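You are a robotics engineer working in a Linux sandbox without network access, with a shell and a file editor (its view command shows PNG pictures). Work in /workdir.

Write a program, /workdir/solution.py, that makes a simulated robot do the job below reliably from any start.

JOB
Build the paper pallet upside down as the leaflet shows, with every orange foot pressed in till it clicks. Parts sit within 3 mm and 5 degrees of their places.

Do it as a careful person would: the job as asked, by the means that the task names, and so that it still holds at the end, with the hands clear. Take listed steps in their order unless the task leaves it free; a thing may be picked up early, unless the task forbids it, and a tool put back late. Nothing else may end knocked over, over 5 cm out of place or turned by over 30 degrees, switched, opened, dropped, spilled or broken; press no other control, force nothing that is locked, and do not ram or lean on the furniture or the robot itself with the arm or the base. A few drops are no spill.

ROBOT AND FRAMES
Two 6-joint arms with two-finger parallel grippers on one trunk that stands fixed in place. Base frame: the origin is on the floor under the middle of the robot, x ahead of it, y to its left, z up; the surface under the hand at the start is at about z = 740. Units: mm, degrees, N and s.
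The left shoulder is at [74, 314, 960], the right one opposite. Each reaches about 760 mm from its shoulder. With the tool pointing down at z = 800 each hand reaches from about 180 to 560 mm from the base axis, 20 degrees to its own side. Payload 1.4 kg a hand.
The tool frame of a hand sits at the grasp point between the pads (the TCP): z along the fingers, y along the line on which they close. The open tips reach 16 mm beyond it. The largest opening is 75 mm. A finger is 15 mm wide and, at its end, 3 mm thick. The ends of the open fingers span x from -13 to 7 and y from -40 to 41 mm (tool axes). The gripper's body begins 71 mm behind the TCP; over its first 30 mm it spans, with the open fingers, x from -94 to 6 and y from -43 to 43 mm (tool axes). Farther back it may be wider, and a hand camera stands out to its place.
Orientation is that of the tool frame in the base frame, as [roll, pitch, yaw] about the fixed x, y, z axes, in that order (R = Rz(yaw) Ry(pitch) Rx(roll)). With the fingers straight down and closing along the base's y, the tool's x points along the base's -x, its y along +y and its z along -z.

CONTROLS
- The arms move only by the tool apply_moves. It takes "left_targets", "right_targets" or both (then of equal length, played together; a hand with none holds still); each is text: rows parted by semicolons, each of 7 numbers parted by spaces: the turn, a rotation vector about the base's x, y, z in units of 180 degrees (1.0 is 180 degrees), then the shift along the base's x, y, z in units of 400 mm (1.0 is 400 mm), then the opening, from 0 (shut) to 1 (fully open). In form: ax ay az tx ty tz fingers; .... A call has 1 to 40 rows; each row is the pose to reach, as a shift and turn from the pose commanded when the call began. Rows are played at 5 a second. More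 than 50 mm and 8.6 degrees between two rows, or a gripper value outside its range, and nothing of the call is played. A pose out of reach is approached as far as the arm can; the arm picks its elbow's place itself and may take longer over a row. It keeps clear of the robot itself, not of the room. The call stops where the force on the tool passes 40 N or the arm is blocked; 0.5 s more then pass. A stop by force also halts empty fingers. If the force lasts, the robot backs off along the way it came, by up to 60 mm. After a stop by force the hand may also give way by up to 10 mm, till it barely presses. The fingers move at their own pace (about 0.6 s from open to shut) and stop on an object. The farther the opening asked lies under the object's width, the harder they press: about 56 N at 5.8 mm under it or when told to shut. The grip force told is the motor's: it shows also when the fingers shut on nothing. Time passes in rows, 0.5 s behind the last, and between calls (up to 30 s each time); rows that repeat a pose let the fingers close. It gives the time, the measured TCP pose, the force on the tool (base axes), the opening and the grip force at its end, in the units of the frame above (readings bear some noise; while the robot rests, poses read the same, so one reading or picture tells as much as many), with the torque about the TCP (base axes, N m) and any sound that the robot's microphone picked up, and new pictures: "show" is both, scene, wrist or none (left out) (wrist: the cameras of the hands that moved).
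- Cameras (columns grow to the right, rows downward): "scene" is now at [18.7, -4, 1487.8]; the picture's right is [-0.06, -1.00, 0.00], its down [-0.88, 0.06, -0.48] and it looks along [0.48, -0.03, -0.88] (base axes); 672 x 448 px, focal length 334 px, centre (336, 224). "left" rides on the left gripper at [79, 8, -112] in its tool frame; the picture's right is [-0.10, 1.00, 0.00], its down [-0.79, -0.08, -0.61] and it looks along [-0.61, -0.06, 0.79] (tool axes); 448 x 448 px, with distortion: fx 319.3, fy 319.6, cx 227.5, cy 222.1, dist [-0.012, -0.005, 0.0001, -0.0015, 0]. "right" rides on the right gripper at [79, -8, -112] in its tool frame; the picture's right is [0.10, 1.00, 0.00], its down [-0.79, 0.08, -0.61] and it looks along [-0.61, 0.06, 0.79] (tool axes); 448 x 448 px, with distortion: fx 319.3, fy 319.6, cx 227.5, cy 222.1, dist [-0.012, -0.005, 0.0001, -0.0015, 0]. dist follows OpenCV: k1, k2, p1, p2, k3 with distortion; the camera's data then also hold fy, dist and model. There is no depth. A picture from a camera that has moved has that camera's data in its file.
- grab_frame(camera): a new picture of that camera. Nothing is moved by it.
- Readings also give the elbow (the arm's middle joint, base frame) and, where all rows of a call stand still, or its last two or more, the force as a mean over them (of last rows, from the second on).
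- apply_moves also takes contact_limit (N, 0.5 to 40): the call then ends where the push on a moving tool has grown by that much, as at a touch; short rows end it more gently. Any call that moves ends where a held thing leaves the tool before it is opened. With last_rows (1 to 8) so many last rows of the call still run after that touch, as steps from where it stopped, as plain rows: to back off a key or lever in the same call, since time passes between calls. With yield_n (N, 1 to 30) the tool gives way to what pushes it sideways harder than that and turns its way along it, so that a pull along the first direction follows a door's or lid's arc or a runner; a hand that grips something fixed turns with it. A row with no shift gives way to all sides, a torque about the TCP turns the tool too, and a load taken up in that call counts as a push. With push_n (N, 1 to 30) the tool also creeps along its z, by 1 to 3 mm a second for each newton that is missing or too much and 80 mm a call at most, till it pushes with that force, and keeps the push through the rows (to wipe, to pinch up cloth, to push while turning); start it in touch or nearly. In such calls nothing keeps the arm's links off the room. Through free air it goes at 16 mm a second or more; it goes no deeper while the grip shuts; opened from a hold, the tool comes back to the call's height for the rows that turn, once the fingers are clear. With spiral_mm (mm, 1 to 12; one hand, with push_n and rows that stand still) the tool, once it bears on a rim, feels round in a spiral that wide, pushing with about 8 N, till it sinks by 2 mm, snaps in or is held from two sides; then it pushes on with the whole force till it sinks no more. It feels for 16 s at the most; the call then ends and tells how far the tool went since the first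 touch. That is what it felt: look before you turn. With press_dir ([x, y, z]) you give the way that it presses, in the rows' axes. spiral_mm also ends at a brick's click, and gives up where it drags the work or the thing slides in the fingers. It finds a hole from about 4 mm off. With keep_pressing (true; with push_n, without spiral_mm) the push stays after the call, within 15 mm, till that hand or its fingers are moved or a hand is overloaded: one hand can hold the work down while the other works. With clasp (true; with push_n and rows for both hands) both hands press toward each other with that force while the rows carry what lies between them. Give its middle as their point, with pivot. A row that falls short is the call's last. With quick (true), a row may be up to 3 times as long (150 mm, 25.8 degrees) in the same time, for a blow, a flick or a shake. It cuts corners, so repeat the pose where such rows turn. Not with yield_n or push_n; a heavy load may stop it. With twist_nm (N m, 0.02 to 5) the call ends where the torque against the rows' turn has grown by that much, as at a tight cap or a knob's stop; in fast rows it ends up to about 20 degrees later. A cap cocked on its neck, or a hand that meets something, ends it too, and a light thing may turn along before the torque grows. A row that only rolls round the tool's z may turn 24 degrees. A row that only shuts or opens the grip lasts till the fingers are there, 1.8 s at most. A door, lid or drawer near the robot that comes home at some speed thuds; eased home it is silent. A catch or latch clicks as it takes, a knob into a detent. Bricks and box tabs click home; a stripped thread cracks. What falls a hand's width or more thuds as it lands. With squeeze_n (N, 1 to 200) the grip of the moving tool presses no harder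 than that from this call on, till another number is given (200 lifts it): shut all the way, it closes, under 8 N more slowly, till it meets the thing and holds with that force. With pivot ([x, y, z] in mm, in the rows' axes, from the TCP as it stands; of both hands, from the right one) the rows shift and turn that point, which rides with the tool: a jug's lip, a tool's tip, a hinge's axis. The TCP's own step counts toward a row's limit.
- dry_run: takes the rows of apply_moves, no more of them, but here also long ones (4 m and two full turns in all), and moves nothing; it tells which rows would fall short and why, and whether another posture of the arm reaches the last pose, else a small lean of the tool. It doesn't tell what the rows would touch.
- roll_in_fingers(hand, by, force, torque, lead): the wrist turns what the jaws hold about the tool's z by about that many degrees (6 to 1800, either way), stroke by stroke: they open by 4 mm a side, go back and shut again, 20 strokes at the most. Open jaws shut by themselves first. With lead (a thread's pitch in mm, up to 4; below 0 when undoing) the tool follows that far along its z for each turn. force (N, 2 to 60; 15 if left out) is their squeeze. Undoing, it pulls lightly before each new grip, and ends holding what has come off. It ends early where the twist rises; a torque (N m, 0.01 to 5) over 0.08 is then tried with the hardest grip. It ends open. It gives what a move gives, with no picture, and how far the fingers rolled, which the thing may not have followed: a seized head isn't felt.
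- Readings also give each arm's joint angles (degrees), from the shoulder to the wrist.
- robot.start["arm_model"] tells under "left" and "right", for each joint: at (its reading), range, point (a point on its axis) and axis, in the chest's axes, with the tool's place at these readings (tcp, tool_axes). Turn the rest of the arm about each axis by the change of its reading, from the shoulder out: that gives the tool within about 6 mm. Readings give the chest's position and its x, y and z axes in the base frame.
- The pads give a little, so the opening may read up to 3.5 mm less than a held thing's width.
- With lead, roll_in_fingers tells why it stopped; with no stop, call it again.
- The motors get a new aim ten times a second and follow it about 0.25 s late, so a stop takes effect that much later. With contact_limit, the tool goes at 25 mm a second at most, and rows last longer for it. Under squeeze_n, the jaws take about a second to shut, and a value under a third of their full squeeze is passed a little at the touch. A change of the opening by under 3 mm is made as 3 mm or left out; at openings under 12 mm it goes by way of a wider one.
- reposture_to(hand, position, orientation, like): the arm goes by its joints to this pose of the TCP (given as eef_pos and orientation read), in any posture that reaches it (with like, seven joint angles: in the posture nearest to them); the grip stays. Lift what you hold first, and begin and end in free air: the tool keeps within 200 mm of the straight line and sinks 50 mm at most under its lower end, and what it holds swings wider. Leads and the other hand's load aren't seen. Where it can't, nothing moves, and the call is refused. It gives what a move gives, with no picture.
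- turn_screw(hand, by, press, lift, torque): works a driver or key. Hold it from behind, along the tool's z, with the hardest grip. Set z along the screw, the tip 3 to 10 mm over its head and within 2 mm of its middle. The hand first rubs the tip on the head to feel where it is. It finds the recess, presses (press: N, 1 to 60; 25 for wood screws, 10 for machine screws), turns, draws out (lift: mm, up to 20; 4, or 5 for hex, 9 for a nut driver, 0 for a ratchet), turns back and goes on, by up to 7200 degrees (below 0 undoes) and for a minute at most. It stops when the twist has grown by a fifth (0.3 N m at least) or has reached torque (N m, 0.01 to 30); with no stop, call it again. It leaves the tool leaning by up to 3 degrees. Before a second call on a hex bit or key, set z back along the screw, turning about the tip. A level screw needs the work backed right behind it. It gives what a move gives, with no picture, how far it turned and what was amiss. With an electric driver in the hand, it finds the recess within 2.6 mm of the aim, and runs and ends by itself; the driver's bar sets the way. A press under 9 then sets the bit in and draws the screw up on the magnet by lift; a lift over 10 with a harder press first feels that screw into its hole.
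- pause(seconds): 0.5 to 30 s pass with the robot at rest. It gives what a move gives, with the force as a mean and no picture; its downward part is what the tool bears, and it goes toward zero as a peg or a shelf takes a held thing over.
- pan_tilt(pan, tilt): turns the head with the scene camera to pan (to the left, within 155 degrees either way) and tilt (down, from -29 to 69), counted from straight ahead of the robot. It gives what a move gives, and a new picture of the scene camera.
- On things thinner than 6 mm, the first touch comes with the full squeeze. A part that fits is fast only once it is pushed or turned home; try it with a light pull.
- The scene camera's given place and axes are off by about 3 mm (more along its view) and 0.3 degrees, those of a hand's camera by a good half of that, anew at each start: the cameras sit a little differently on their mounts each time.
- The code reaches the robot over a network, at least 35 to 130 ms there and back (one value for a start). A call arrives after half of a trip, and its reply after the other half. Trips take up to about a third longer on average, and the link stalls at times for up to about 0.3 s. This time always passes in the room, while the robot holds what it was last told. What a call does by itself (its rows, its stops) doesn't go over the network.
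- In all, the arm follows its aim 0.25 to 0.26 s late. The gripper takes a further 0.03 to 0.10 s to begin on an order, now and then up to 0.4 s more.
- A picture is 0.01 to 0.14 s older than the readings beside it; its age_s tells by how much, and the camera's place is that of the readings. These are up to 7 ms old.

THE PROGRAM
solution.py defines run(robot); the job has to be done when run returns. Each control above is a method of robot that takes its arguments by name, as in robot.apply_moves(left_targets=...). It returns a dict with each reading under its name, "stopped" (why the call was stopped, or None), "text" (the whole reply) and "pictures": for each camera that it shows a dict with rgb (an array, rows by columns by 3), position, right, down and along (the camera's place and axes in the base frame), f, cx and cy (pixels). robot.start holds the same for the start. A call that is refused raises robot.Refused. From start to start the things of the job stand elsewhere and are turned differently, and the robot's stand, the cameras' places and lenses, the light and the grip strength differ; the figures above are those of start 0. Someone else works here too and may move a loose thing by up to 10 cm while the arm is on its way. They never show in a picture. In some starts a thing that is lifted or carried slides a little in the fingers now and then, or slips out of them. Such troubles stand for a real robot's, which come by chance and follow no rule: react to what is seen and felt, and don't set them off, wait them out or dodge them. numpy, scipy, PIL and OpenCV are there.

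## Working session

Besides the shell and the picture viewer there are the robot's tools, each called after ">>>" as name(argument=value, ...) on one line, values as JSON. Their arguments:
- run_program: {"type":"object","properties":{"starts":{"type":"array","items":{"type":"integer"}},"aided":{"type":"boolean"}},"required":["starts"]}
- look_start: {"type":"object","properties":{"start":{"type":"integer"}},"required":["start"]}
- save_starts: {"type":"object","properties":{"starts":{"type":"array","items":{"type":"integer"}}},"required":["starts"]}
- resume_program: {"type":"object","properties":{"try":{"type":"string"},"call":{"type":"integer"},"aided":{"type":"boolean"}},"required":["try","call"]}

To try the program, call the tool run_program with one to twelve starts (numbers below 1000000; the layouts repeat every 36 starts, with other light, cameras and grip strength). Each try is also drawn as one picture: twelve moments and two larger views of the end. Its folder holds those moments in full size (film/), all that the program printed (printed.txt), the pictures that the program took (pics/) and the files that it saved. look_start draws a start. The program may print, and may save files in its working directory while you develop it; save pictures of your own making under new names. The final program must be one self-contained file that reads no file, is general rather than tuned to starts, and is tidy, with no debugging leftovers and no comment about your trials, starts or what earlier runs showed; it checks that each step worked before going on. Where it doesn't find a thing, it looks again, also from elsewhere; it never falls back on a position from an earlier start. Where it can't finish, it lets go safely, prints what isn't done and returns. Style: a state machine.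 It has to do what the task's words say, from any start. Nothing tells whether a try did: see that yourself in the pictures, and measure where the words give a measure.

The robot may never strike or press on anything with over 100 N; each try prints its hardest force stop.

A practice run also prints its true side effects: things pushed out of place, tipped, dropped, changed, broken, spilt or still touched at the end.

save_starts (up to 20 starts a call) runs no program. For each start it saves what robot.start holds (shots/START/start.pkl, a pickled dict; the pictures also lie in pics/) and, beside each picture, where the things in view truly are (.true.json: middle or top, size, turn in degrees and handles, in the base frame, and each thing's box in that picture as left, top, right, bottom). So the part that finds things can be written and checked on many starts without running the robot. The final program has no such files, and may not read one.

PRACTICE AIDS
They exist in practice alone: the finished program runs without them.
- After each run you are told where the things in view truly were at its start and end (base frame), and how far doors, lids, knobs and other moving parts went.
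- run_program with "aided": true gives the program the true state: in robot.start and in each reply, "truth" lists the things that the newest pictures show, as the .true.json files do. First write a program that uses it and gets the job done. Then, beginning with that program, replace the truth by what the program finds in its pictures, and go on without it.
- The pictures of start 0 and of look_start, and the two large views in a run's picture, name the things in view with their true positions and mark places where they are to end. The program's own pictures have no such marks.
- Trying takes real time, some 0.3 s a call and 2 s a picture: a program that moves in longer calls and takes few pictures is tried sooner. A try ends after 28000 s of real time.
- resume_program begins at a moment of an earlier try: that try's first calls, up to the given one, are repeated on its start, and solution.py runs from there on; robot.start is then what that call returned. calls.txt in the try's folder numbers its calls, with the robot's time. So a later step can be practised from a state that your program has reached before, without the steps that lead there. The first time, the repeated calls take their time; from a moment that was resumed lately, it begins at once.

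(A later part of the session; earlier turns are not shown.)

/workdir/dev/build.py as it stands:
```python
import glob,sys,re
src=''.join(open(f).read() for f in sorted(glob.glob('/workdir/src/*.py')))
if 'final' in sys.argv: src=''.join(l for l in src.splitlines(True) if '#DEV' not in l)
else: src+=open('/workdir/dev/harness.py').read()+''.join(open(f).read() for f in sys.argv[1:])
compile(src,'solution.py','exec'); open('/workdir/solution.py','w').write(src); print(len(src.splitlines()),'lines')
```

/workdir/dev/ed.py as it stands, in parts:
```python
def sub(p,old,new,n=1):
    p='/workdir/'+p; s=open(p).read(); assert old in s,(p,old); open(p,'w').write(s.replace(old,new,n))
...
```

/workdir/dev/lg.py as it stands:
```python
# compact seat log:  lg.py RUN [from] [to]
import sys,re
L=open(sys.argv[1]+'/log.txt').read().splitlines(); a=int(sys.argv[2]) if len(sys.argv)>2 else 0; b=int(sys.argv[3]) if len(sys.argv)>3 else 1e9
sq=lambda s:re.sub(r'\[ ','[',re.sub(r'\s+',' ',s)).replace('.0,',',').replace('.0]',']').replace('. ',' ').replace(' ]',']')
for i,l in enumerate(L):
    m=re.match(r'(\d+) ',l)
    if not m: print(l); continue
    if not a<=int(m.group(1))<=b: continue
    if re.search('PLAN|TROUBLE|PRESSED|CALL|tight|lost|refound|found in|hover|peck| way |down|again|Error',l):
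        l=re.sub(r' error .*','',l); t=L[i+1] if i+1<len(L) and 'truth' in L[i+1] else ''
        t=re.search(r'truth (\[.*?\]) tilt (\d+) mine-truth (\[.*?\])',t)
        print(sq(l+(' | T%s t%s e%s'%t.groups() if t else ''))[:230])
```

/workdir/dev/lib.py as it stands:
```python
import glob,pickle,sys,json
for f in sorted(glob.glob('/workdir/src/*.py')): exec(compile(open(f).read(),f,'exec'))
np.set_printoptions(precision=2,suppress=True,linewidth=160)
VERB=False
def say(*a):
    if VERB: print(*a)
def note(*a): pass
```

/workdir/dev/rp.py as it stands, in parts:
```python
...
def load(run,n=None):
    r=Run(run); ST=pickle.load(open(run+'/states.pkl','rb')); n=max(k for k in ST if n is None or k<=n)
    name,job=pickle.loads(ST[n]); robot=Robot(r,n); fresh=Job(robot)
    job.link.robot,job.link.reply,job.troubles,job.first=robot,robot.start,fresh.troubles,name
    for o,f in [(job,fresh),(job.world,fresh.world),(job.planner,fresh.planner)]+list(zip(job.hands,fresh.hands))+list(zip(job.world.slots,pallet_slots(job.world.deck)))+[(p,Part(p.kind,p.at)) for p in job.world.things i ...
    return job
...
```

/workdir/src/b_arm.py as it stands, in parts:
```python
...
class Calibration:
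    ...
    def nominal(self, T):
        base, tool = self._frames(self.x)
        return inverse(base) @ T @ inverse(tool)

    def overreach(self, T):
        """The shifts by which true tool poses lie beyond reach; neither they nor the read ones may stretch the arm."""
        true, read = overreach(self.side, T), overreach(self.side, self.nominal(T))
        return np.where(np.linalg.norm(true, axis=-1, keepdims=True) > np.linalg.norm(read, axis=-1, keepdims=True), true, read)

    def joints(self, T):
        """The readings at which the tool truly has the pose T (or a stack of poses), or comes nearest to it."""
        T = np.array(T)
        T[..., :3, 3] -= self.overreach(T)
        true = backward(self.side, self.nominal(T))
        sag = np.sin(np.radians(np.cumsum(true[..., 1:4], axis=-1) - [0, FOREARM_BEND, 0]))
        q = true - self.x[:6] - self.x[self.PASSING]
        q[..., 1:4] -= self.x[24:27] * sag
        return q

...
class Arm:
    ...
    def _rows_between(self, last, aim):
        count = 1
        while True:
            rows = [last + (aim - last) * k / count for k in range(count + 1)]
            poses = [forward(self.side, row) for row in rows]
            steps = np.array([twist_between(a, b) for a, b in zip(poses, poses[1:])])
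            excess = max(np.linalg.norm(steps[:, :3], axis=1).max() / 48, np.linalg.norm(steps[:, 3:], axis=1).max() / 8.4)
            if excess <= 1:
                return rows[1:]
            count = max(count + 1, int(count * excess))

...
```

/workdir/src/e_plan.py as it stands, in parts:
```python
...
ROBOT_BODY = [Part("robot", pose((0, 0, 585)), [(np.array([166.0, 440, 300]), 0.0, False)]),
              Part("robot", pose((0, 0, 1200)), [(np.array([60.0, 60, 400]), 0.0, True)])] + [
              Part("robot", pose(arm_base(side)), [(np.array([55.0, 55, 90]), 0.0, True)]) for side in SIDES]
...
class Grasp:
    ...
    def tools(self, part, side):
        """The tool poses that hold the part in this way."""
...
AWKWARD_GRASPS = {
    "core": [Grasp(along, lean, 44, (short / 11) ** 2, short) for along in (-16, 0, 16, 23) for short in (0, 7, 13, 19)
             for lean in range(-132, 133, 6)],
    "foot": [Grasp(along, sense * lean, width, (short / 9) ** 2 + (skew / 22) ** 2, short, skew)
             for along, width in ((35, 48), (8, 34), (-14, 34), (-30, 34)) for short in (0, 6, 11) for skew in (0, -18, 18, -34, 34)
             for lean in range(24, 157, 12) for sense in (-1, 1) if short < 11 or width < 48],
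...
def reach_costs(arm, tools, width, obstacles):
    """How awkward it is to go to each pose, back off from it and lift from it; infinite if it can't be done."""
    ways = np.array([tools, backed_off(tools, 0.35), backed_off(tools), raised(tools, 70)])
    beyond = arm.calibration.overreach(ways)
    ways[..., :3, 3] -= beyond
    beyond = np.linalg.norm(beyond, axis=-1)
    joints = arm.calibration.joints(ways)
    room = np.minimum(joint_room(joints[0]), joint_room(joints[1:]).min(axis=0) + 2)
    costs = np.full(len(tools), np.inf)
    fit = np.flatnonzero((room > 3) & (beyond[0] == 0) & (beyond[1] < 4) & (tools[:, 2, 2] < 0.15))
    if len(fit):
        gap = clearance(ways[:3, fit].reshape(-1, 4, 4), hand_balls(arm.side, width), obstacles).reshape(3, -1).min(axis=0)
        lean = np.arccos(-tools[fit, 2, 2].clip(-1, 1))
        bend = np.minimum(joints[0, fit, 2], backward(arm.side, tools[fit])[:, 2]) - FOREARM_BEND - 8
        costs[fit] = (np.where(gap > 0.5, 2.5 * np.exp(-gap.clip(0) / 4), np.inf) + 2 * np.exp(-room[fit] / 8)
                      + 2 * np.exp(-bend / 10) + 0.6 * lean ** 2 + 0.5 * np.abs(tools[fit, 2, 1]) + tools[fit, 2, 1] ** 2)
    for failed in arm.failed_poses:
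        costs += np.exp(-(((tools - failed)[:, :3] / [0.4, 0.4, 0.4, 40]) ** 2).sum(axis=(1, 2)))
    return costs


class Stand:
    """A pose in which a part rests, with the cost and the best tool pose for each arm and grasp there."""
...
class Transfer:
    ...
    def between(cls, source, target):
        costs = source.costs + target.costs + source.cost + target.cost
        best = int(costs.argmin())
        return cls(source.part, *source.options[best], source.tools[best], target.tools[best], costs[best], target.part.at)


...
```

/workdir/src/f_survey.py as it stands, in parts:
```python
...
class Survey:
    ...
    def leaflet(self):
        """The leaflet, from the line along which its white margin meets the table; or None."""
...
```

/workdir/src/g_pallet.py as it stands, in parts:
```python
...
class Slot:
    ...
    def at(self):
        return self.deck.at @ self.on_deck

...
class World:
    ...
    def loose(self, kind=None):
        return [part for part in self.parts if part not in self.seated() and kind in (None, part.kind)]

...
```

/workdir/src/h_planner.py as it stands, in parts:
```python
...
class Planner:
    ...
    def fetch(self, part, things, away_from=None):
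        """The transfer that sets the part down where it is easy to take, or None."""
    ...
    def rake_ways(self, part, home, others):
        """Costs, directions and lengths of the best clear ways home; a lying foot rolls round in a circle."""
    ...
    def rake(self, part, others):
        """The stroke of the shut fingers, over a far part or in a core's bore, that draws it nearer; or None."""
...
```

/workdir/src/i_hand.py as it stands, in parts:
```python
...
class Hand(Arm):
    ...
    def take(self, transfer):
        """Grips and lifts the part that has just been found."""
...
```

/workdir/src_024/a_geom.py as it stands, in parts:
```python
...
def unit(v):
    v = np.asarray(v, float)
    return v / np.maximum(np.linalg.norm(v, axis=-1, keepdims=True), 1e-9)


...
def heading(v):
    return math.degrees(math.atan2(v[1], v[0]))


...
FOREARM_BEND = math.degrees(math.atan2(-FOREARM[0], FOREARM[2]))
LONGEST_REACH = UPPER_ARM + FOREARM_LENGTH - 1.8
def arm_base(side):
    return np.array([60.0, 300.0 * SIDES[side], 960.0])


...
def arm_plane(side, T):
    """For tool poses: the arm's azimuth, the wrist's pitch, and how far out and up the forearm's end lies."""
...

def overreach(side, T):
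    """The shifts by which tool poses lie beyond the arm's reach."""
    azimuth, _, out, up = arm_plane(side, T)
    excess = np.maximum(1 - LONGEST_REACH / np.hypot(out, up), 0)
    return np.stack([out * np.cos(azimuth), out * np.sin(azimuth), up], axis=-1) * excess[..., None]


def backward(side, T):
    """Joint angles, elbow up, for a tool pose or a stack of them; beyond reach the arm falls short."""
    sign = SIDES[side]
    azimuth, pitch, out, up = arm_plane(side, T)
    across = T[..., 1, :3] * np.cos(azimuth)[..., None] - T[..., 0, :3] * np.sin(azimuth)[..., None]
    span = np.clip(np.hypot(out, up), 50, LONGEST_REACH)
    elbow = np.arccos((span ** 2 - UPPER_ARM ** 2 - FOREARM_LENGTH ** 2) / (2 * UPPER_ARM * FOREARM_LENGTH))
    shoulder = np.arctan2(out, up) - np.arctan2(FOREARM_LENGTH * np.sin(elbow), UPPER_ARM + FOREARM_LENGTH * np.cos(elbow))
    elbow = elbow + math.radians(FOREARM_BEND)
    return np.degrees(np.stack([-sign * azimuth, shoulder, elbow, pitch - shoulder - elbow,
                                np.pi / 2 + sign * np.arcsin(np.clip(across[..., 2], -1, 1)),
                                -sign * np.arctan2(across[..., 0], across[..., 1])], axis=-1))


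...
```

```bash
cd /workdir && cat > dev/e9.py <<'EOF'
exec(open('/workdir/dev/ed.py').read())
between('src/a_geom.py','def overreach(side, T):','def backward(side, T):','')
between('src/b_arm.py','    def overreach(self, T):','    def joints(self, T):','''    def slack(self, T):
        """How much farther the arm may stretch at true tool poses; it sways if it is read as far straighter than it is."""
        true, read = (np.hypot(*arm_plane(self.side, at)[2:]) for at in (T, self.nominal(T)))
        return LONGEST_REACH - np.maximum(true, read + np.maximum(np.maximum(read - true, 0) ** 2 / 34 - 1.8, 0))

    def overreach(self, T):
        """The shifts by which true tool poses lie beyond reach."""
        azimuth, _, out, up = arm_plane(self.side, T)
        way = unit(np.stack([out * np.cos(azimuth), out * np.sin(azimuth), up], axis=-1))
        return way * np.maximum(-self.slack(T), 0)[..., None]

''')
sub('src/e_plan.py','''        bend = np.minimum(joints[0, fit, 2], backward(arm.side, tools[fit])[:, 2]) - FOREARM_BEND - 8
''','''        bend = np.degrees(np.sqrt((arm.calibration.slack(tools[fit]) + 1.8) / 64.5)) - 8
''')
sub('src/b_arm.py','''            excess = max(np.linalg.norm(steps[:, :3], axis=1).max() / 48, np.linalg.norm(steps[:, 3:], axis=1).max() / 8.4)
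''','''            excess = max(np.linalg.norm(steps[:, :3], axis=1).max() / 48, np.linalg.norm(steps[:, 3:], axis=1).max() / 8.4,
                         np.abs(aim - last).max() / count / 10)
''')
EOF
cp -r src src_025 && python dev/e9.py && grep -n "overreach" src/*.py; awk '$1>=195 && $1<=225' runs/025_start53/log.txt | cut -c1-200 | head -70
```

```text
src/b_arm.py:49:    def overreach(self, T):
src/b_arm.py:58:        T[..., :3, 3] -= self.overreach(T)
src/e_plan.py:118:    beyond = arm.calibration.overreach(ways)
src/h_planner.py:162:                        and not arm.calibration.overreach(path).any()):
195 == check
196    look d36/36 r13/13 c55/58 c32/34 [-0.6 -0.2 -1.1 -0.2  0.1 -0. ]
196       fit 0.95 [58.2] [ 0.3  0.1 -0.3  0.   0.  -0. ]
196       truth [572.0, -80.0, 780.0] tilt 0 mine-truth [ 0.8  0.5 -0.3] my tilt 0.0 deck [423.0, 43.0] -5.0
196 == survey
198 deck 1.7440067726122805 1.0
198    world [423.0, 43.0, 750.0] -5.0 [-0.1 -2.2] missing [0, 0, 0] bad []
198 == plan
198 PLAN runner right [ 474.  -509.6  748. ] -> [582.2  26.3 812. ] slot a-90 l-45 s0 k0 6.1
198 == sight
200    look r161/162 r84/89 [-3.   3.2 -1.4 -0.   0.4  0.2]
200 == take
200    found [ 1.5 -2.2  0.   0.   0.   0.2] gap 4.3
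202    look r156/162 r43/45 [ 1.3 -0.3  2.2 -0.  -0.3  0. ]
203    approach [-0.2  1.1  0.1]
204    gripped 56.4
206       fit 0.47 [138.] [ 0.6  1.  -1.1 -0.2  0.1 -0.3]
206       fit 0.47 [138.] [ 0.6  1.  -1.1 -0.2  0.1 -0.3]
206    look r32/33 [-0.7  0.4 -0.9  0.1  0.2 -0. ]
206 == seat
208       fit 0.27 [138.] [ 2.2  0.9  1.4  0.1 -0.4  0.1]
208       fit 0.29 [137.] [ 1.7  0.3  1.6  0.1 -0.6  0.3]
208    look IMPLAUSIBLE d3/14 [-0.1  3.8  6.8  0.9 -0.2 -0.1]
210       fit 0.45 [140.] [ 1.2  1.7  0.9  0.2 -0.   0.6]
210       fit 0.44 [140.] [ 1.2  1.9  0.9  0.2 -0.   0.6]
210    look d13/13 c20/24 [13.7  2.6 29.   1.4 -4.9  0.1]
210    way [-1.   0.1 -0. ] [-0.1  1.  -0.1]
212       fit 0.79 [141.] [-0.7  1.5  4.   3.8 -0.2  0.6]
212       fit 0.81 [141.] [-0.7  1.7  4.   3.8 -0.1  0.6]
212    look IMPLAUSIBLE d0/17 c10/15 c0/0 [-3.8 -1.2 -8.2 -0.6  1.   0.2]
214       fit 0.8 [106.] [ 0.9  0.4 -0.6 -0.3 -0.1  0. ]
214    look d12/31 r18/18 c0/0 [ -5.  -11.  -18.5  -1.3   2.3  -0.9]
214    hover 0 miss [-27.6 -15.1 -50.3   1.4   7.4  -0.9] error [-11.4  -3.2 -10.1   0.1   2.2  -0.3] [-7.5 -2.   2.1]
214       truth [532.0, 15.0, 769.0] tilt 2 mine-truth [23.4  0.   5.8] my tilt 0.8 deck [425.0, 44.0] -5.0
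216       fit 0.42 [142.] [ 0.8  0.5  2.3  0.2 -0.1  0.1]
216       fit 0.46 [140.] [ 1.  -1.   2.7  0.1 -0.7  0.1]
216    look d10/15 c26/29 c0/0 [-4.7  2.8  3.5  0.3  0.3  1. ]
216    hover 1 miss [ 7.1  9.8 28.5  1.3 -0.8  1.5] error [ 3.1 -0.7  9.6  0.7 -0.8 -0.2] [7.2 1.1 0.5]
216       truth [591.0, 38.0, 858.0] tilt 10 mine-truth [ 5.9  2.9 -4.5] my tilt 8.8 deck [433.0, 45.0] -4.0
218       fit 0.48 [140.] [ 0.9  1.   2.6  0.6 -0.3 -0.3]
218       fit 0.51 [142.] [ 1.1  2.5  2.5  0.6  0.3 -0.3]
218    look d8/14 c14/14 [-0.1 -0.1  0.4 -0.  -0.1  0. ]
218    hover 2 miss [ 3.9  2.   1.7  1.  -0.7 -0.2] error [ 0.7 -1.3  1.1  0.3 -0.1 -0.1] [ 1.7 -0.3  2.4]
218       truth [587.0, 29.0, 829.0] tilt 9 mine-truth [ 6.7  4.1 -2.3] my tilt 8.7 deck [433.0, 45.0] -4.0
220       fit 0.56 [140.] [-0.5 -0.2 -0.1 -0.3  0.2  0.3]
220       fit 0.56 [140.] [-0.5 -0.2 -0.1 -0.3  0.3  0.3]
220    look d8/14 c11/11 [-0.2 -0.  -0.4 -0.1  0.   0. ]
220    hover 3 miss [ 2.5 -0.1  0.3 -0.1 -0.2  0.4] error [ 2.9 -1.4  2.3  0.2 -0.4 -0. ] [ 1.  -0.3  1.3]
220       truth [586.0, 27.0, 827.0] tilt 9 mine-truth [ 6.4  4.2 -1.7] my tilt 8.2 deck [433.0, 45.0] -4.0
222       fit 0.53 [140.] [ 0.3  0.8 -0.8  0.1  0.2 -0.2]
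222       fit 0.52 [141.] [ 0.3  1.2 -0.9  0.2  0.4 -0.2]
222    look d9/15 c13/13 [-0.1  0.2  0.1  0.  -0.   0. ]
222    hover 4 miss [ 0.9  0.9  0.1  0.7 -0.4 -0.4] error [ 2.5 -1.8  2.5  0.5 -0.5 -0.3] [2.2 0.5 2. ]
222       truth [584.0, 27.0, 827.0] tilt 9 mine-truth [ 6.8  5.1 -1.9] my tilt 8.3 deck [433.0, 45.0] -4.0
224       fit 0.79 [94.] [ 0.1 -0.8  1.2 -0.1 -0.3  0.2]
224       fit 0.78 [94.] [ 0.1 -0.9  1.2 -0.1 -0.4  0.2]
224    look IMPLAUSIBLE d2/30 c11/15 [ 3.9 -0.7 -0.6 -0.2 -0.3 -0.4]
```

```bash
cd /workdir && tail -5 runs/025_start54/printed.txt; python dev/lg.py runs/025_start54 | grep -E "PLAN|TROUBLE|lost|found" | tail -30; tail -60 runs/025_start54/log.txt | cut -c1-200 | grep -v "force\|fit " | head -60
```

```text
Not done: 1 of the foot parts not in place, 1 feet not clicked in
calls 527 robot s 1000.4 real s 673 cpu 48
29 PLAN core left [345.1 197.2 770] -> [369.9 60.6 780] slot a16 l-8 s0 k0 0.1
50 PLAN core left [428.1 191.3 770] -> [374.7 -99.1 780] slot a16 l-16 s0 k0 0.3
71 PLAN core left [488.6 445.3 770] -> [589.6 68.7 780] slot a16 l-32 s0 k0 0.6
94 PLAN core left [556.1 341.7 770] -> [381.1 -258.6 780] slot a16 l-48 s0 k0 1.1
117 PLAN core left [662.3 285.9 770] -> [594.1 -90.8 780] slot a16 l-56 s0 k0 1.6
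138 PLAN core left [648 181.2 770] -> [392.3 -18.1 790] a16 l-40 s0 k0 1.7
154 PLAN core right [394 -13.2 790] -> [600.8 -250.8 780] slot a16 l-24 s0 k0 0.4
179 PLAN runner right [540.3 -353.3 748] -> [479.7 65.7 812] slot a-45 l-18 s0 k0 2.1
202 PLAN runner right [523.4 -433.2 748] -> [484.7 -94 812] slot a-45 l-18 s0 k0 1.8
233 PLAN runner right [529 -560 748.] -> [490.1 -254 812] slot a-45 l-18 s0 k0 1.8
254 PLAN foot left [352.9 430.1 761] -> [374.3 -98.4 829] slot a35 l-54 s0 k0 1.6
276 PLAN foot left [389.8 344.4 761] -> [392.5 -18.2 801] a35 l-78 s0 k0 3.8
294 PLAN foot right [392.8 -10 801] -> [381 -258.8 829] slot a35 l-12 s0 k0 0.2
314 PLAN foot left [503.8 208.5 761] -> [392.6 -19.7 801] a35 l-72 s0 k0 4.8
330 PLAN foot right [394.2 -14.8 801] -> [369.8 59.6 829] slot a35 l-18 s0 k0 0.3
354 PLAN foot left [574.2 452.6 761] -> [440 300 761.] a35 l-120 s6 k18 1.6
370 PLAN foot left [440.3 298.7 761.4] -> [590 67.7 829] slot a35 l-48 s0 k0 1.3
392 PLAN foot left [724.5 448.8 761] -> [680.7 468.4 761] a0 l0 s0 k0 2.4
403 lost foot [725.7 449.6 761] [70.] [2.]
403 PLAN foot left [682.1 466.6 761] -> [481.7 -15.4 801] a35 l36 s0 k0 3.4
419 PLAN foot right [488.3 -13.1 801] -> [600.8 -253.2 829] slot a35 l-24 s0 k0 0.6
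443 PLAN foot left [773.5 203.1 761] -> [769.5 250.9 761] a0 l0 s0 k0 2.6
454 lost foot [773 203.4 761] [74.] [0.]
456 found foot [803.  264.8 761. ] [ 0.8 -0.7  0.1] 0.92
458 deck 2.047148881910232 1.0
460 deck 1.0953428203801536 1.0
460 == plan
460 == search
462 deck 2.0461093478912176 1.0
462 found foot [803.1 264.8 761. ] [ 0.7 -0.7  0.1] 0.91
464 deck 2.0941867019478195 1.0
466 deck 1.2293413291162096 1.0
466 == plan
466 == search
468 deck 2.133735207530435 1.0
468 found foot [803.1 264.8 761. ] [ 0.8 -0.7  0.1] 0.91
470 deck 2.0205580260097236 1.0
472 deck 1.4485701565597822 1.0
472 == plan
472 == search
474 deck 1.9810043027101187 1.0
474 found foot [802.9 264.7 761. ] [ 0.8 -0.6  0.1] 0.91
476 deck 2.0133845007814557 1.0
478 deck 1.888440099853284 1.0
478 == plan
478 == press
480    look d19/19 f34/36 r58/61 r22/28 c3/3 [-0.5 -2.8 -1.3 -0.1 -0.  -0.3]
482    approach [  0.4  -1.8 -13.4]
484    again [-1.8 -0.7 -8.4]
486    CALL apply_moves {} {'heard': 'snap'}
488 PRESSED [589.8  66.7 791. ] True ['snap']
488 == press
490    look d87/90 f23/23 f32/32 f24/24 r32/33 r78/88 c1/2 c0/0 [ 1.9 -0.5 -1.7 -0.1 -0.2  0.1]
492    approach [-2.9  0.6 -4.7]
494    again [-0.6 -0.9  0.4]
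496    CALL apply_moves {} {'heard': 'snap'}
498 PRESSED [369.9  59.1 791. ] True ['snap', 'snap']
498 == press
501    look d32/32 f34/37 f34/35 r109/124 r43/43 c1/2 [ 0.3 -0.5 -0.1 -0.  -0.1  0.1]
503    approach [-0.2 -0.7 -0.4]
505    CALL apply_moves {} {'heard': 'snap'}
507 PRESSED [ 375.5 -100.8  791. ] True ['snap', 'snap', 'snap']
507 == press
509    look d17/17 r8/8 r32/33 c1/2 f35/36 [ 0.  -4.2 -0.2 -0.1  0.1 -0.4]
511    approach [ 2.1 -0.9  2. ]
514    CALL apply_moves {} {'heard': 'snap'}
516 PRESSED [ 600.9 -253.1  791. ] True ['snap', 'snap', 'snap', 'snap']
516 == press
518    look d49/49 f12/12 f35/36 r77/79 r47/47 c1/1 [ 0.4 -1.9 -0.2 -0.2 -0.  -0.2]
520    approach [-0.1 -0.2 -1.4]
523    CALL apply_moves {} {'heard': 'snap'}
525 PRESSED [ 381.  -260.7  791. ] True ['snap', 'snap', 'snap', 'snap', 'snap']
525 == press
525 == finish
527    world [486.0, -93.0, 750.0] -88.0 [-0.6 -4. ] missing [0, 0, 0] bad [('core', [602.0, -254.0, 780.0], ([597.0, -89.0, 780.0], 0))]
527 == report
```

```bash
cd /workdir && awk '$1>=441 && $1<=456' runs/025_start54/log.txt | cut -c1-200; cat dev/ov.py | head -30; ls runs/025_start54/pics | tail -40 | tr '\n' ' '
```

```text
441    look d16/16 r31/31 r36/36 c1/1 f36/37 [ 0.  -0.5  0.3 -0.  -0.  -0.1]
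441       fit 1.0 [37.] [-0.2 -0.   0.2  0.   0.   0. ]
441       truth [601.0, -249.0, 793.0] tilt 0 mine-truth [ 1.9 -0.1 -1.8] my tilt 0.0 deck [486.0, -93.0] -88.0
441 == survey
443 deck 1.1336953184397771 1.0
443    world [486.0, -93.0, 750.0] -88.0 [-1.4 -3.5] missing [0, 0, 0] bad [('core', [601.0, -254.0, 780.0], ([596.0, -89.0, 780.0], 0)), ('core', [589.0, 67.0, 780.0], ([596.0, -89.0, 780.0], 0))]
443 == plan
443 PLAN foot left [773.5 203.1 761. ] -> [769.5 250.9 761. ]  a0 l0 s0 k0 2.6
443 == sight
445    look f49/50 [-0.5 -1.5 -0.6 -0.   0.1 -0.2]
445 == rake
447    look f68/72 [-0.   1.2 -0.2  0.   0.2  0.1]
448    hooked [ 0.2 -3.8  3.1] [-8.6  1.6  3.5]
450    raked [2.4 0.3 8.7] [-7.8 -0.2  1.9]
452 == survey
454 deck 1.1095345915372832 1.0
454 lost foot [773.  203.4 761. ] [74.] [0.]
454 found foot [801.7 264.8 761. ] [ 0.7 -0.7  0.1] 0.91
454    world [486.0, -93.0, 750.0] -88.0 [-1.4 -3.5] missing [0, 0, 0] bad [('core', [375.0, -100.0, 780.0], ([382.0, -256.0, 780.0], 0)), ('core', [601.0, -254.0, 780.0], ([596.0, -89.0, 780.0], 0)),
454 == plan
454 == search
456 deck 1.9096836715106633 1.0
456 found foot [803.  264.8 761. ] [ 0.8 -0.7  0.1] 0.92
# usage: ov.py RUNDIR calls [scale] [raw]  -> dev/a.png with fitted edges
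import sys,pickle,cv2,numpy as np,glob
d=sys.argv[1]; N,C=pickle.load(open(d+'/notes.pkl','rb')); sc=float(sys.argv[3]) if len(sys.argv)>3 else .66; raw='raw' in sys.argv
idx=[]
for t in sys.argv[2].split(','):
    a=t.split('-'); idx+=list(range(int(a[0]),int(a[-1])+1))
ims=[]
files=sorted([f for f in glob.glob(d+'/pics/*.png') if '/000_' not in f],key=lambda f:int(f.split('/')[-1].split('_')[0]))
FILES=dict(zip([k+1 for k,c in enumerate(C) if c[0] in('grab_frame','pan_tilt')],files))
for i in idx:
    for f in [FILES[i]] if i in FILES else []:
        im=cv2.imread(f)
        if 'scene' in f: im=cv2.resize(im[20:330,110:560],(448,448),interpolation=cv2.INTER_CUBIC)
        im=(255*(im/255)**.75).astype(np.uint8); im=cv2.resize(im,None,fx=sc,fy=sc,interpolation=cv2.INTER_AREA if sc<1 else cv2.INTER_CUBIC).copy()
        last={n['tag']:n for n in N if n['n']==i}
        for n in last.values():
            if n['px'] is None or raw or 'scene' in f: continue
            for p,fo,o in zip(n['px'],n['found'],n['off']):
                c=(0,0,255) if not fo else (0,255,255) if abs(o)>1 else (255,255,0) if n['tag']!='look' else (0,255,0)
                cv2.circle(im,tuple(np.round(((p+.5)*sc-.5)*8).astype(int).tolist()),8,c,-1,cv2.LINE_AA,3)
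        cv2.putText(im,str(i),(4,im.shape[0]-8),0,.55,(0,255,255),1); ims.append(im)
n=min(len(ims),int(1800/ims[0].shape[1]))
while len(ims)%n: ims.append(ims[0]*0)
cv2.imwrite('/workdir/dev/a.png',np.vstack([np.hstack(ims[i:i+n]) for i in range(0,len(ims),n)]))
509_scene.json 509_scene.png 510_scene.json 510_scene.png 511_scene.json 511_scene.png 512_scene.json 512_scene.png 513_scene.json 513_scene.png 514_scene.json 514_scene.png 515_scene.json 515_scene.png 516_scene.json 516_scene.png 517_scene.json 517_scene.png 518_scene.json 518_scene.png 519_scene.json 519_scene.png 520_scene.json 520_scene.png 521_scene.json 521_scene.png 522_scene.json 522_scene.png 524_left.json 524_left.png 534_left.json 534_left.png 545_right.json 545_right.png 554_right.json 554_right.png 563_right.json 563_right.png 572_scene.json 572_scene.png 
```

```bash
cd /workdir && python dev/ov.py runs/025_start54 443,445,447,449,451,454 1.0 raw
```

```text
(no output)
```

View /workdir/dev/a.png

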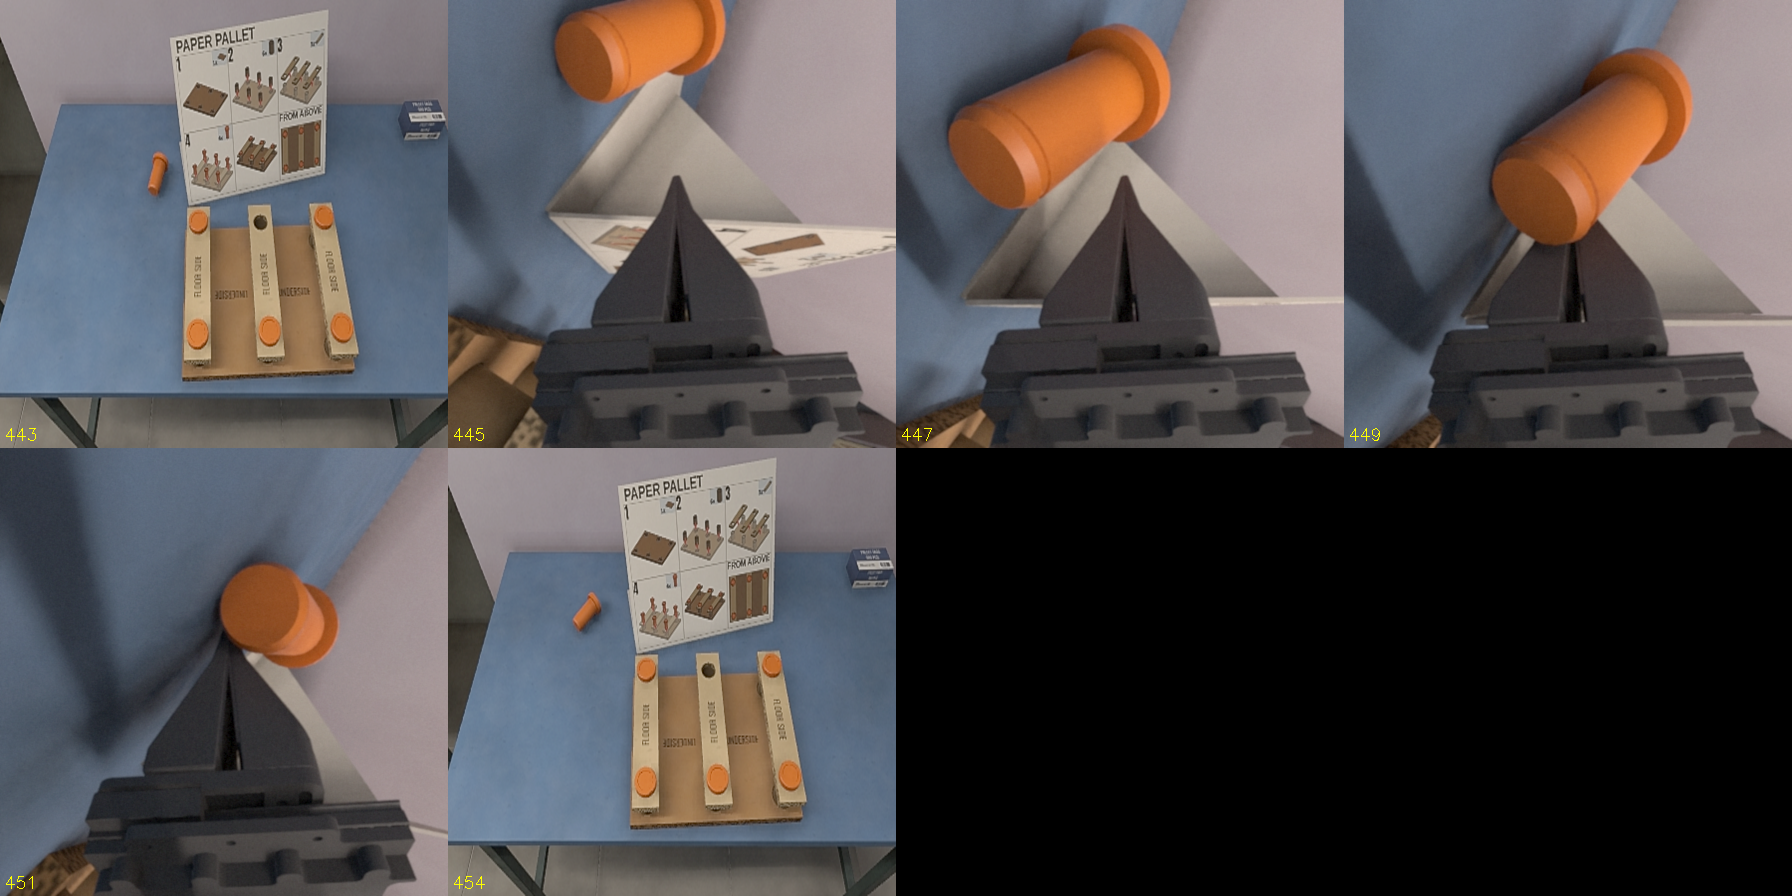

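```bash
cd /workdir && python dev/build.py && cat dev/rv.py | head -30 && cat > dev/r1.py <<'EOF'
exec(open('/workdir/dev/rp.py').read())
for n in (443,454):
    job=load('runs/025_start54',n); P,W=job.planner,job.world
    part=W.loose('foot')[0]; print(n,part.place,part.axis*10,'leaflet',W.leaflet.place,heading(W.leaflet.at[:3,1]))
    for h in job.hands: print(h.side,h.calibration.x[:6],h.calibration.x[12:24])
    st=Stand(part,P.arms,AWKWARD_GRASPS['foot'],W.things+ROBOT_BODY)
    for o in np.argsort(st.costs)[:6]:
        a,g=st.options[o]; print('  ',a.side,g.along,g.lean,g.short,g.skew,round(st.costs[o],2),st.tools[o][:3,3],a.calibration.slack(st.tools[o]))
    t=P.fetch(part,W.things); print(t and (t.cost,t.grasp.along,t.grasp.lean,t.take[:3,3],t.put[:3,3],t.goal[:3,3]))
    others=[x for x in W.things if x is not part]
    print(P.rake_ways(part,(arm_base('left')-part.place)*[1,1,0],others))
    t=P.rake(part,others); print(t and (t.cost,t.take,t.put[:3,3]))
EOF
python dev/r1.py; grep -E "PLAN.*l0 s0|PLAN foot.*\[7" runs/02[145]_start*/log.txt | cut -c1-150
```

```text
2344 lines
exec(open('/workdir/dev/lib.py').read())
def note(*a): pass
class Run:
    def __init__(s,d):
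        s.d=d; s.N,s.C=pickle.load(open(d+'/notes.pkl','rb'))
        files=sorted([f for f in glob.glob(d+'/pics/*.png') if '/000_' not in f],key=lambda f:int(f.split('/')[-1].split('_')[0]))
        s.F=dict(zip([k+1 for k,c in enumerate(s.C) if c[0] in('grab_frame','pan_tilt')],files))
    def pic(s,n):
        p=json.load(open(s.F[n][:-3]+'json')); p['rgb']=cv2.imread(s.F[n])[:,:,::-1]; return p
    def get(s,note):
        v=View(s.pic(note['n'])); v.camera=note['camera'].copy(); v.free=np.unpackbits(note['free'])[:v.free.size].reshape(v.free.shape).copy()
        return v,[Part(k,a.copy()) for k,a in note['parts']]
    def note(s,n,tag): return [x for x in s.N if x['n']==n and x['tag']==tag][-1]
def draw(v,fit,sc=2.0):
    im=np.clip(255*(v.rgb[:,:,::-1]/255)**.75,0,255).astype(np.uint8); im=cv2.resize(im,None,fx=sc,fy=sc,interpolation=cv2.INTER_CUBIC).copy()
    if hasattr(fit,'debug'):
        for p,fo,o in zip(v.pixels(fit.debug[0]),fit.debug[4],fit.debug[5]):
            cv2.circle(im,tuple(np.round(((p+.5)*sc-.5)*8).astype(int).tolist()),8,(0,0,255) if not fo else (0,255,255) if abs(o)>1 else (0,255,0),-1,cv2.LINE_AA,3)
    return im
def sheet(ims,n=None):
    n=n or min(len(ims),int(1800/ims[0].shape[1])); ims=list(ims)
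    while len(ims)%n: ims.append(ims[0]*0)
    cv2.imwrite('/workdir/dev/a.png',np.vstack([np.hstack(ims[i:i+n]) for i in range(0,len(ims),n)]))
443 [773.47 203.05 761.  ] [ 9.71 -2.14  1.03] leaflet [825.11 -84.92 870.44] 101.80916693486458
left [ 0.3   1.17 -1.39 -2.9   0.63  1.8 ] [-19.75   0.97  -0.76  -0.17  -1.07  -0.     0.79   0.13  -1.7    0.26  -0.12  -0.  ]
right [ 0.41  0.77  0.07  2.86  1.36 -1.81] [12.6   1.17 -0.09 -0.04 -1.03  0.    1.91  1.31 -1.06 -0.17 -0.04 -0.  ]
   left 35 -24 0 0 inf [807.49 195.55 761.44] -513.6274997368437
   left 35 24 0 0 inf [809.77 195.04 762.5 ] -434.2434618445816
   left 35 -36 0 0 inf [806.84 195.69 761.5 ] -513.8933008108002
   left 35 36 0 0 inf [810.15 194.96 763.03] -397.0231772455138
   left 35 -48 0 0 inf [806.23 195.83 761.7 ] -506.0679703550102
   left 35 48 0 0 inf [810.41 194.9  763.64] -354.42803758458354
(np.float64(2.85378604372033), 0, 0, array([763.44, 170.18, 766.27]), array([758.32, 249.72, 765.09]), array([769.54, 250.89, 761.  ]))
[(np.float64(1.10461073863056), array([-0.08,  1.  ,  0.  ]), np.int64(225))]
(np.float64(2.85378604372033), array([[  0.47,   0.3 ,   0.83, 763.44],
       [  0.89,  -0.16,  -0.44, 170.18],
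       [ -0.  ,   0.94,  -0.34, 766.27],
       [  0.  ,   0.  ,   0.  ,   1.  ]]), array([758.32, 249.72, 765.09]))
454 [801.72 264.77 761.  ] [ 7.46 -6.58  1.03] leaflet [825.11 -84.92 870.44] 101.80916693486458
left [ 0.31  1.18 -1.37 -2.9   0.66  1.81] [-19.65   0.96  -0.68  -0.16  -1.08  -0.     0.75   0.13  -1.66   0.3   -0.15  -0.  ]
right [ 0.41  0.77  0.07  2.86  1.36 -1.81] [12.6   1.17 -0.09 -0.04 -1.03  0.    1.91  1.31 -1.06 -0.17 -0.04 -0.  ]
   left 35 -24 0 0 inf [827.84 241.71 761.44] -501.41441459226564
   left 35 24 0 0 inf [829.59 240.16 762.5 ] -426.1519665404196
   left 35 -36 0 0 inf [827.34 242.15 761.5 ] -501.6597375084342
   left 35 36 0 0 inf [829.88 239.91 763.03] -391.91954262706577
   left 35 -48 0 0 inf [826.87 242.57 761.7 ] -494.73646666252273
   left 35 48 0 0 inf [830.08 239.73 763.64] -354.07204899370277
None
[(np.float64(0.15345708411424944), array([-0.79, -0.61,  0.  ]), np.int64(225))]
None
runs/021_start0/log.txt:18 PLAN core left [315.6 225.  770. ] -> [367.8 129.1 780. ] slot a16 l0 s0 k0 0.1
runs/021_start0/log.txt:512 PLAN foot left [764.2 424.5 761. ] -> [440. 450. 761.]  a35 l36 s11 k-18 2.6
runs/021_start0/log.txt:523 PLAN foot left [763.9 268.  761. ] -> [718.9 303.9 761. ]  a0 l0 s0 k0 2.7
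runs/021_start0/log.txt:534 PLAN foot left [718.6 304.9 761. ] -> [440. 450. 761.]  a35 l36 s6 k-18 1.5
runs/021_start1/log.txt:34 PLAN core left [325.8 282.8 770. ] -> [360.  177.1 780. ] slot a16 l0 s0 k0 0.1
runs/021_start1/log.txt:53 PLAN core left [396.2 370.9 770. ] -> [355.4  16.6 780. ] slot a16 l0 s0 k0 0.1
runs/021_start1/log.txt:139 PLAN core left [816.3 305.3 770. ] -> [783.6 290.5 770. ]  a0 l0 s0 k0 3.7
runs/021_start1/log.txt:166 PLAN core left [765.6 286.2 762. ] -> [724.4 333.8 762. ]  a0 l0 s0 k0 2.6
runs/021_start1/log.txt:177 PLAN core left [722.9 348.6 762. ] -> [677.4 392.2 762. ]  a0 l0 s0 k0 2.8
runs/021_start14/log.txt:18 PLAN core left [297.8 367.7 770. ] -> [364.6  79.2 780. ] slot a16 l0 s0 k0 0.1
runs/021_start18/log.txt:404 PLAN foot left [728.5 455.7 761. ] -> [676.8 491.8 761. ]  a0 l0 s0 k0 2.4
runs/021_start18/log.txt:496 PLAN foot left [777.2 210.8 761. ] -> [748.2 185.7 761. ]  a0 l0 s0 k0 4.4
runs/021_start18/log.txt:507 PLAN foot left [764.3 166.  761. ] -> [440. 300. 761.]  a-30 l-144 s11 k34 8.3
runs/021_start2/log.txt:18 PLAN core left [324.  499.4 770. ] -> [354.3 230.2 780. ] slot a16 l0 s0 k0 0.1
runs/021_start2/log.txt:39 PLAN core left [349.3 417.5 770. ] -> [345.5  70.3 780. ] slot a16 l0 s0 k0 0.1
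runs/021_start2/log.txt:138 PLAN core left [703.5 442.  762. ] -> [652.2 478.7 762. ]  a0 l0 s0 k0 2.0
runs/021_start8/log.txt:18 PLAN foot left [737.2 100.6 761. ] -> [538. 492. 761.]  a-30 l-132 s11 k18 5.1
runs/021_start8/log.txt:440 PLAN foot left [727.8 435.5 761. ] -> [443.6  54.  801. ]  a35 l36 s0 k0 3.0
runs/021_start8/log.txt:612 PLAN foot left [712.7 312.4 761. ] -> [649.7 311.2 761. ]  a0 l0 s0 k0 1.8
runs/021_start9/log.txt:18 PLAN core left [271.  390.5 770. ] -> [262.6 131.9 780. ] slot a16 l0 s0 k0 0.1
runs/021_start9/log.txt:60 PLAN core left [201.5 467.1 770. ] -> [483.6 132.6 780. ] slot a16 l0 s0 k0 0.3
runs/021_start9/log.txt:175 PLAN runner right [ 369.8 -386.5  748. ] -> [373.7 -27.6 812. ] slot a-60 l0 s0 k0 1.8
runs/021_start9/log.txt:198 PLAN runner right [ 388.2 -285.2  748. ] -> [ 374.1 -188.3  812. ] slot a-60 l0 s0 k0 1.8
runs/024_start10/log.txt:18 PLAN core left [303.  181.2 770. ] -> [394.4 180.9 780. ] slot a16 l0 s0 k0 0.0
runs/024_start10/log.txt:39 PLAN core left [361.5 360.5 770. ] -> [392.8  20.3 780. ] slot a16 l0 s0 k0 0.1
runs/024_start11/log.txt:18 PLAN core left [351.7 211.9 770. ] -> [295.8 114.1 780. ] slot a16 l0 s0 k0 0.0
runs/024_start11/log.txt:41 PLAN core left [304.6 472.4 770. ] -> [301.5 -45.4 780. ] slot a16 l0 s0 k0 0.1
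runs/024_start13/log.txt:36 PLAN core left [344.3 221.  770. ] -> [366. 129. 780.] slot a16 l0 s0 k0 0.1
runs/024_start16/log.txt:18 PLAN core left [292.  454.4 770. ] -> [371.8 169.6 780. ] slot a16 l0 s0 k0 0.0
runs/024_start16/log.txt:39 PLAN core left [362.1 296.2 770. ] -> [387.5   9.8 780. ] slot a16 l0 s0 k0 0.1
runs/024_start16/log.txt:410 PLAN foot left [738.2 337.  761. ] -> [440. 450. 761.]  a8 l-132 s6 k0 2.0
runs/024_start17/log.txt:28 PLAN core left [309.3 310.2 770. ] -> [289.4 172.9 780. ] slot a16 l0 s0 k0 0.0
runs/024_start17/log.txt:49 PLAN core left [300.  536.2 770. ] -> [448.8 158.7 780. ] slot a16 l0 s0 k0 0.1
runs/024_start17/log.txt:70 PLAN core left [393.9 296.1 770. ] -> [269.6 -46.1 780. ] slot a16 l0 s0 k0 0.1
runs/024_start19/log.txt:18 PLAN core left [275.  355.8 770. ] -> [357.8  66.3 780. ] slot a16 l0 s0 k0 0.1
runs/024_start19/log.txt:23 PLAN core left [331.9 188.7 770. ] -> [357.8  66.3 780. ] slot a16 l0 s0 k0 0.1
runs/024_start19/log.txt:404 PLAN foot left [761.7 360.1 761. ] -> [440. 300. 761.]  a-30 l-132 s11 k-18 3.2
runs/024_start20/log.txt:18 PLAN core left [278.9 477.3 770. ] -> [219.8  72.7 780. ] slot a16 l0 s0 k0 0.1
runs/024_start20/log.txt:45 PLAN core left [370.4 472.1 770. ] -> [219.8  72.7 780. ] slot a16 l0 s0 k0 0.1
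runs/024_start20/log.txt:66 PLAN core left [299.7 303.5 770. ] -> [439.5  81.9 780. ] slot a16 l0 s0 k0 0.1
runs/024_start20/log.txt:192 PLAN runner right [ 352.2 -340.2  748. ] -> [336.8 -82.6 812. ] slot a-60 l0 s0 k0 1.8
runs/024_start20/log.txt:213 PLAN runner right [ 364.5 -565.5  748. ] -> [ 342.5 -242.4  812. ] slot a-60 l0 s0 k0 1.8
runs/024_start21/log.txt:18 PLAN core left [325.1 193.7 770. ] -> [250.4  61.1 780. ] slot a16 l0 s0 k0 0.1
runs/024_start21/log.txt:302 PLAN runner right [ 372.4 -355.7  748. ] -> [365.6 -98.2 812. ] slot a-60 l0 s0 k0 1.8
runs/024_start21/log.txt:323 PLAN runner right [ 371.8 -436.4  748. ] -> [ 370.  -257.8  812. ] slot a-60 l0 s0 k0 1.8
runs/024_start22/log.txt:18 PLAN core left [336.8 394.3 770. ] -> [286.6 138.  780. ] slot a16 l0 s0 k0 0.1
runs/024_start22/log.txt:39 PLAN core left [295.7 321.6 770. ] -> [283.8 -22.2 780. ] slot a16 l0 s0 k0 0.1
runs/024_start22/log.txt:46 PLAN core left [333.8 368.5 770. ] -> [283.8 -22.2 780. ] slot a16 l0 s0 k0 0.1
runs/024_start22/log.txt:244 PLAN runner right [ 395.6 -296.3  748. ] -> [ 390.3 -184.2  812. ] slot a-60 l0 s0 k0 1.8
runs/024_start3/log.txt:18 PLAN core left [318.5 395.9 770. ] -> [348.1 294.8 780. ] slot a16 l0 s0 k0 0.1
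runs/024_start3/log.txt:39 PLAN core left [322.4 526.9 770. ] -> [337.  135.2 780. ] slot a16 l0 s0 k0 0.1
runs/024_start3/log.txt:174 PLAN core left [712.  222.4 762. ] -> [664.4 228.1 762. ]  a0 l0 s0 k0 1.5
runs/024_start3/log.txt:179 PLAN core left [712.1 222.1 762. ] -> [664.4 227.8 762. ]  a0 l0 s0 k0 1.9
runs/024_start3/log.txt:186 PLAN core left [711.9 221.6 762. ] -> [666.5 237.1 762. ]  a0 l0 s0 k0 2.0
runs/024_start3/log.txt:191 PLAN core left [712.1 222.6 762. ] -> [675.7 234.9 762. ]  a0 l0 s0 k0 2.0
runs/024_start3/log.txt:205 PLAN core left [712.2 222.8 762. ] -> [664.6 228.4 762. ]  a0 l0 s0 k0 1.9
runs/024_start3/log.txt:230 PLAN core left [771.3 229.6 762. ] -> [737.1 276.  762. ]  a0 l0 s0 k0 4.5
runs/024_start3/log.txt:237 PLAN core left [771.  229.2 762. ] -> [742.5 267.9 762. ]  a0 l0 s0 k0 4.5
runs/024_start3/log.txt:244 PLAN core left [770.9 229.2 762. ] -> [742.5 267.8 762. ]  a0 l0 s0 k0 4.9
runs/024_start5/log.txt:18 PLAN core left [307.  294.2 770. ] -> [247.   64.1 780. ] slot a16 l0 s0 k0 0.1
runs/024_start5/log.txt:171 PLAN runner right [ 400.3 -348.8  748. ] -> [361.9 -91.7 812. ] slot a-60 l0 s0 k0 1.8
runs/024_start5/log.txt:204 PLAN runner right [ 481.1 -582.5  748. ] -> [ 367.2 -251.9  812. ] slot a-60 l0 s0 k0 2.2
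runs/024_start7/log.txt:18 PLAN core left [310.2 294.3 770. ] -> [319.2  68.5 780. ] slot a16 l0 s0 k0 0.1
runs/024_start7/log.txt:25 PLAN core left [325.7 163.4 770. ] -> [319.2  68.5 780. ] slot a16 l0 s0 k0 0.1
runs/025_start36/log.txt:18 PLAN core left [317.2 220.  770. ] -> [369.4 124.  780. ] slot a16 l0 s0 k0 0.1
runs/025_start36/log.txt:336 PLAN foot left [666.1 460.9 761. ] -> [615.3 416.9 761. ]  a0 l0 s0 k0 0.8
runs/025_start36/log.txt:385 PLAN foot left [768.2 261.4 761. ] -> [728.1 287.9 761. ]  a0 l0 s0 k0 2.5
runs/025_start36/log.txt:396 PLAN foot left [728.4 283.9 761. ] -> [474.9  38.8 801. ]  a35 l36 s0 k0 4.3
runs/025_start36/log.txt:432 PLAN foot left [765.9 420.3 761. ] -> [722.3 440.2 761. ]  a0 l0 s0 k0 2.6
runs/025_start36/log.txt:443 PLAN foot left [721.3 437.9 761. ] -> [475.   38.6 801. ]  a35 l30 s0 k0 3.3
runs/025_start39/log.txt:18 PLAN core left [320.8 395.7 770. ] -> [350.1 294.4 780. ] slot a16 l0 s0 k0 0.1
runs/025_start39/log.txt:39 PLAN core left [324.4 527.  770. ] -> [339.  134.6 780. ] slot a16 l0 s0 k0 0.1
runs/025_start39/log.txt:384 PLAN foot left [706.3 404.5 761. ] -> [440. 450. 761.]  a8 l-132 s6 k0 2.0
runs/025_start44/log.txt:29 PLAN foot left [735.3 102.4 761. ] -> [723.1 155.  761. ]  a0 l0 s0 k0 2.6
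runs/025_start44/log.txt:40 PLAN foot left [730.1 160.1 761. ] -> [704.5 119.5 761. ]  a0 l0 s0 k0 3.9
runs/025_start44/log.txt:51 PLAN foot left [711.  113.8 761. ] -> [510. 520. 761.]  a-14 l-132 s11 k0 4.1
runs/025_start44/log.txt:67 PLAN core left [378.1 312.5 770. ] -> [378.9 135.5 780. ] slot a16 l0 s0 k0 0.1
runs/025_start44/log.txt:430 PLAN foot left [711.9 320.3 761. ] -> [644.7 319.5 761. ]  a0 l0 s0 k0 1.1
runs/025_start44/log.txt:495 PLAN foot left [725.3 438.1 761. ] -> [440. 436. 761.]  a35 l36 s6 k18 1.6
runs/025_start46/log.txt:45 PLAN core left [364.9 355.6 770. ] -> [374.2 210.6 780. ] slot a16 l0 s0 k0 0.0
runs/025_start46/log.txt:52 PLAN core left [305.5 176.7 770. ] -> [374.2 210.6 780. ] slot a16 l0 s0 k0 0.0
runs/025_start46/log.txt:73 PLAN core left [351.1 445.1 770. ] -> [372.7  50.1 780. ] slot a16 l0 s0 k0 0.1
runs/025_start46/log.txt:353 PLAN foot left [729.2 503.1 761. ] -> [393.1 130.4 801. ]  a35 l30 s0 k0 4.5
runs/025_start50/log.txt:18 PLAN core left [297.5 371.5 770. ] -> [364.7  82.4 780. ] slot a16 l0 s0 k0 0.1
runs/025_start51/log.txt:27 PLAN core left [283.6 265.3 770. ] -> [264.   88.7 780. ] slot a16 l0 s0 k0 0.1
runs/025_start51/log.txt:46 PLAN core left [248.7 444.9 770. ] -> [423.2 102.  780. ] slot a16 l0 s0 k0 0.1
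runs/025_start51/log.txt:53 PLAN core left [330.  434.4 770. ] -> [423.2 102.  780. ] slot a16 l0 s0 k0 0.1
runs/025_start51/log.txt:348 PLAN runner right [ 436.  -302.5  748. ] -> [273.6 -21.2 812. ] slot a-60 l0 s0 k0 1.8
runs/025_start51/log.txt:503 PLAN foot left [672.6 388.5 761. ] -> [606.8 402.2 761. ]  a0 l0 s0 k0 0.8
runs/025_start52/log.txt:18 PLAN core left [284.5 454.4 770. ] -> [363.9 168.3 780. ] slot a16 l0 s0 k0 0.1
runs/025_start52/log.txt:39 PLAN core left [355.  295.3 770. ] -> [379.8   8.8 780. ] slot a16 l0 s0 k0 0.1
runs/025_start52/log.txt:443 PLAN foot left [731.  334.3 761. ] -> [440. 450. 761.]  a-14 l-132 s6 k0 2.1
runs/025_start53/log.txt:56 PLAN core left [307.8 305.  770. ] -> [273.6 164.4 780. ] slot a16 l0 s0 k0 0.0
runs/025_start53/log.txt:77 PLAN core left [392.1 289.5 770. ] -> [433. 150. 780.] slot a16 l0 s0 k0 0.1
runs/025_start54/log.txt:392 PLAN foot left [724.5 448.8 761. ] -> [680.7 468.4 761. ]  a0 l0 s0 k0 2.4
runs/025_start54/log.txt:443 PLAN foot left [773.5 203.1 761. ] -> [769.5 250.9 761. ]  a0 l0 s0 k0 2.6
runs/025_start59/log.txt:39 PLAN core left [273.6 254.3 770. ] -> [261.7 120.7 780. ] slot a16 l0 s0 k0 0.1
runs/025_start59/log.txt:261 PLAN runner right [ 274.8 -544.1  748. ] -> [416.6   4.3 812. ] slot a-60 l0 s0 k0 2.5
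runs/025_start60/log.txt:27 PLAN core left [290.7 368.5 770. ] -> [259.9  56.9 780. ] slot a16 l0 s0 k0 0.1
runs/025_start63/log.txt:29 PLAN core left [348.8 202.1 770. ] -> [245.7  16.8 780. ] slot a16 l0 s0 k0 0.1
runs/025_start63/log.txt:195 PLAN runner right [ 348.4 -413.1  748. ] -> [ 398.5 -102.6  812. ] slot a-60 l0 s0 k0 1.8
```

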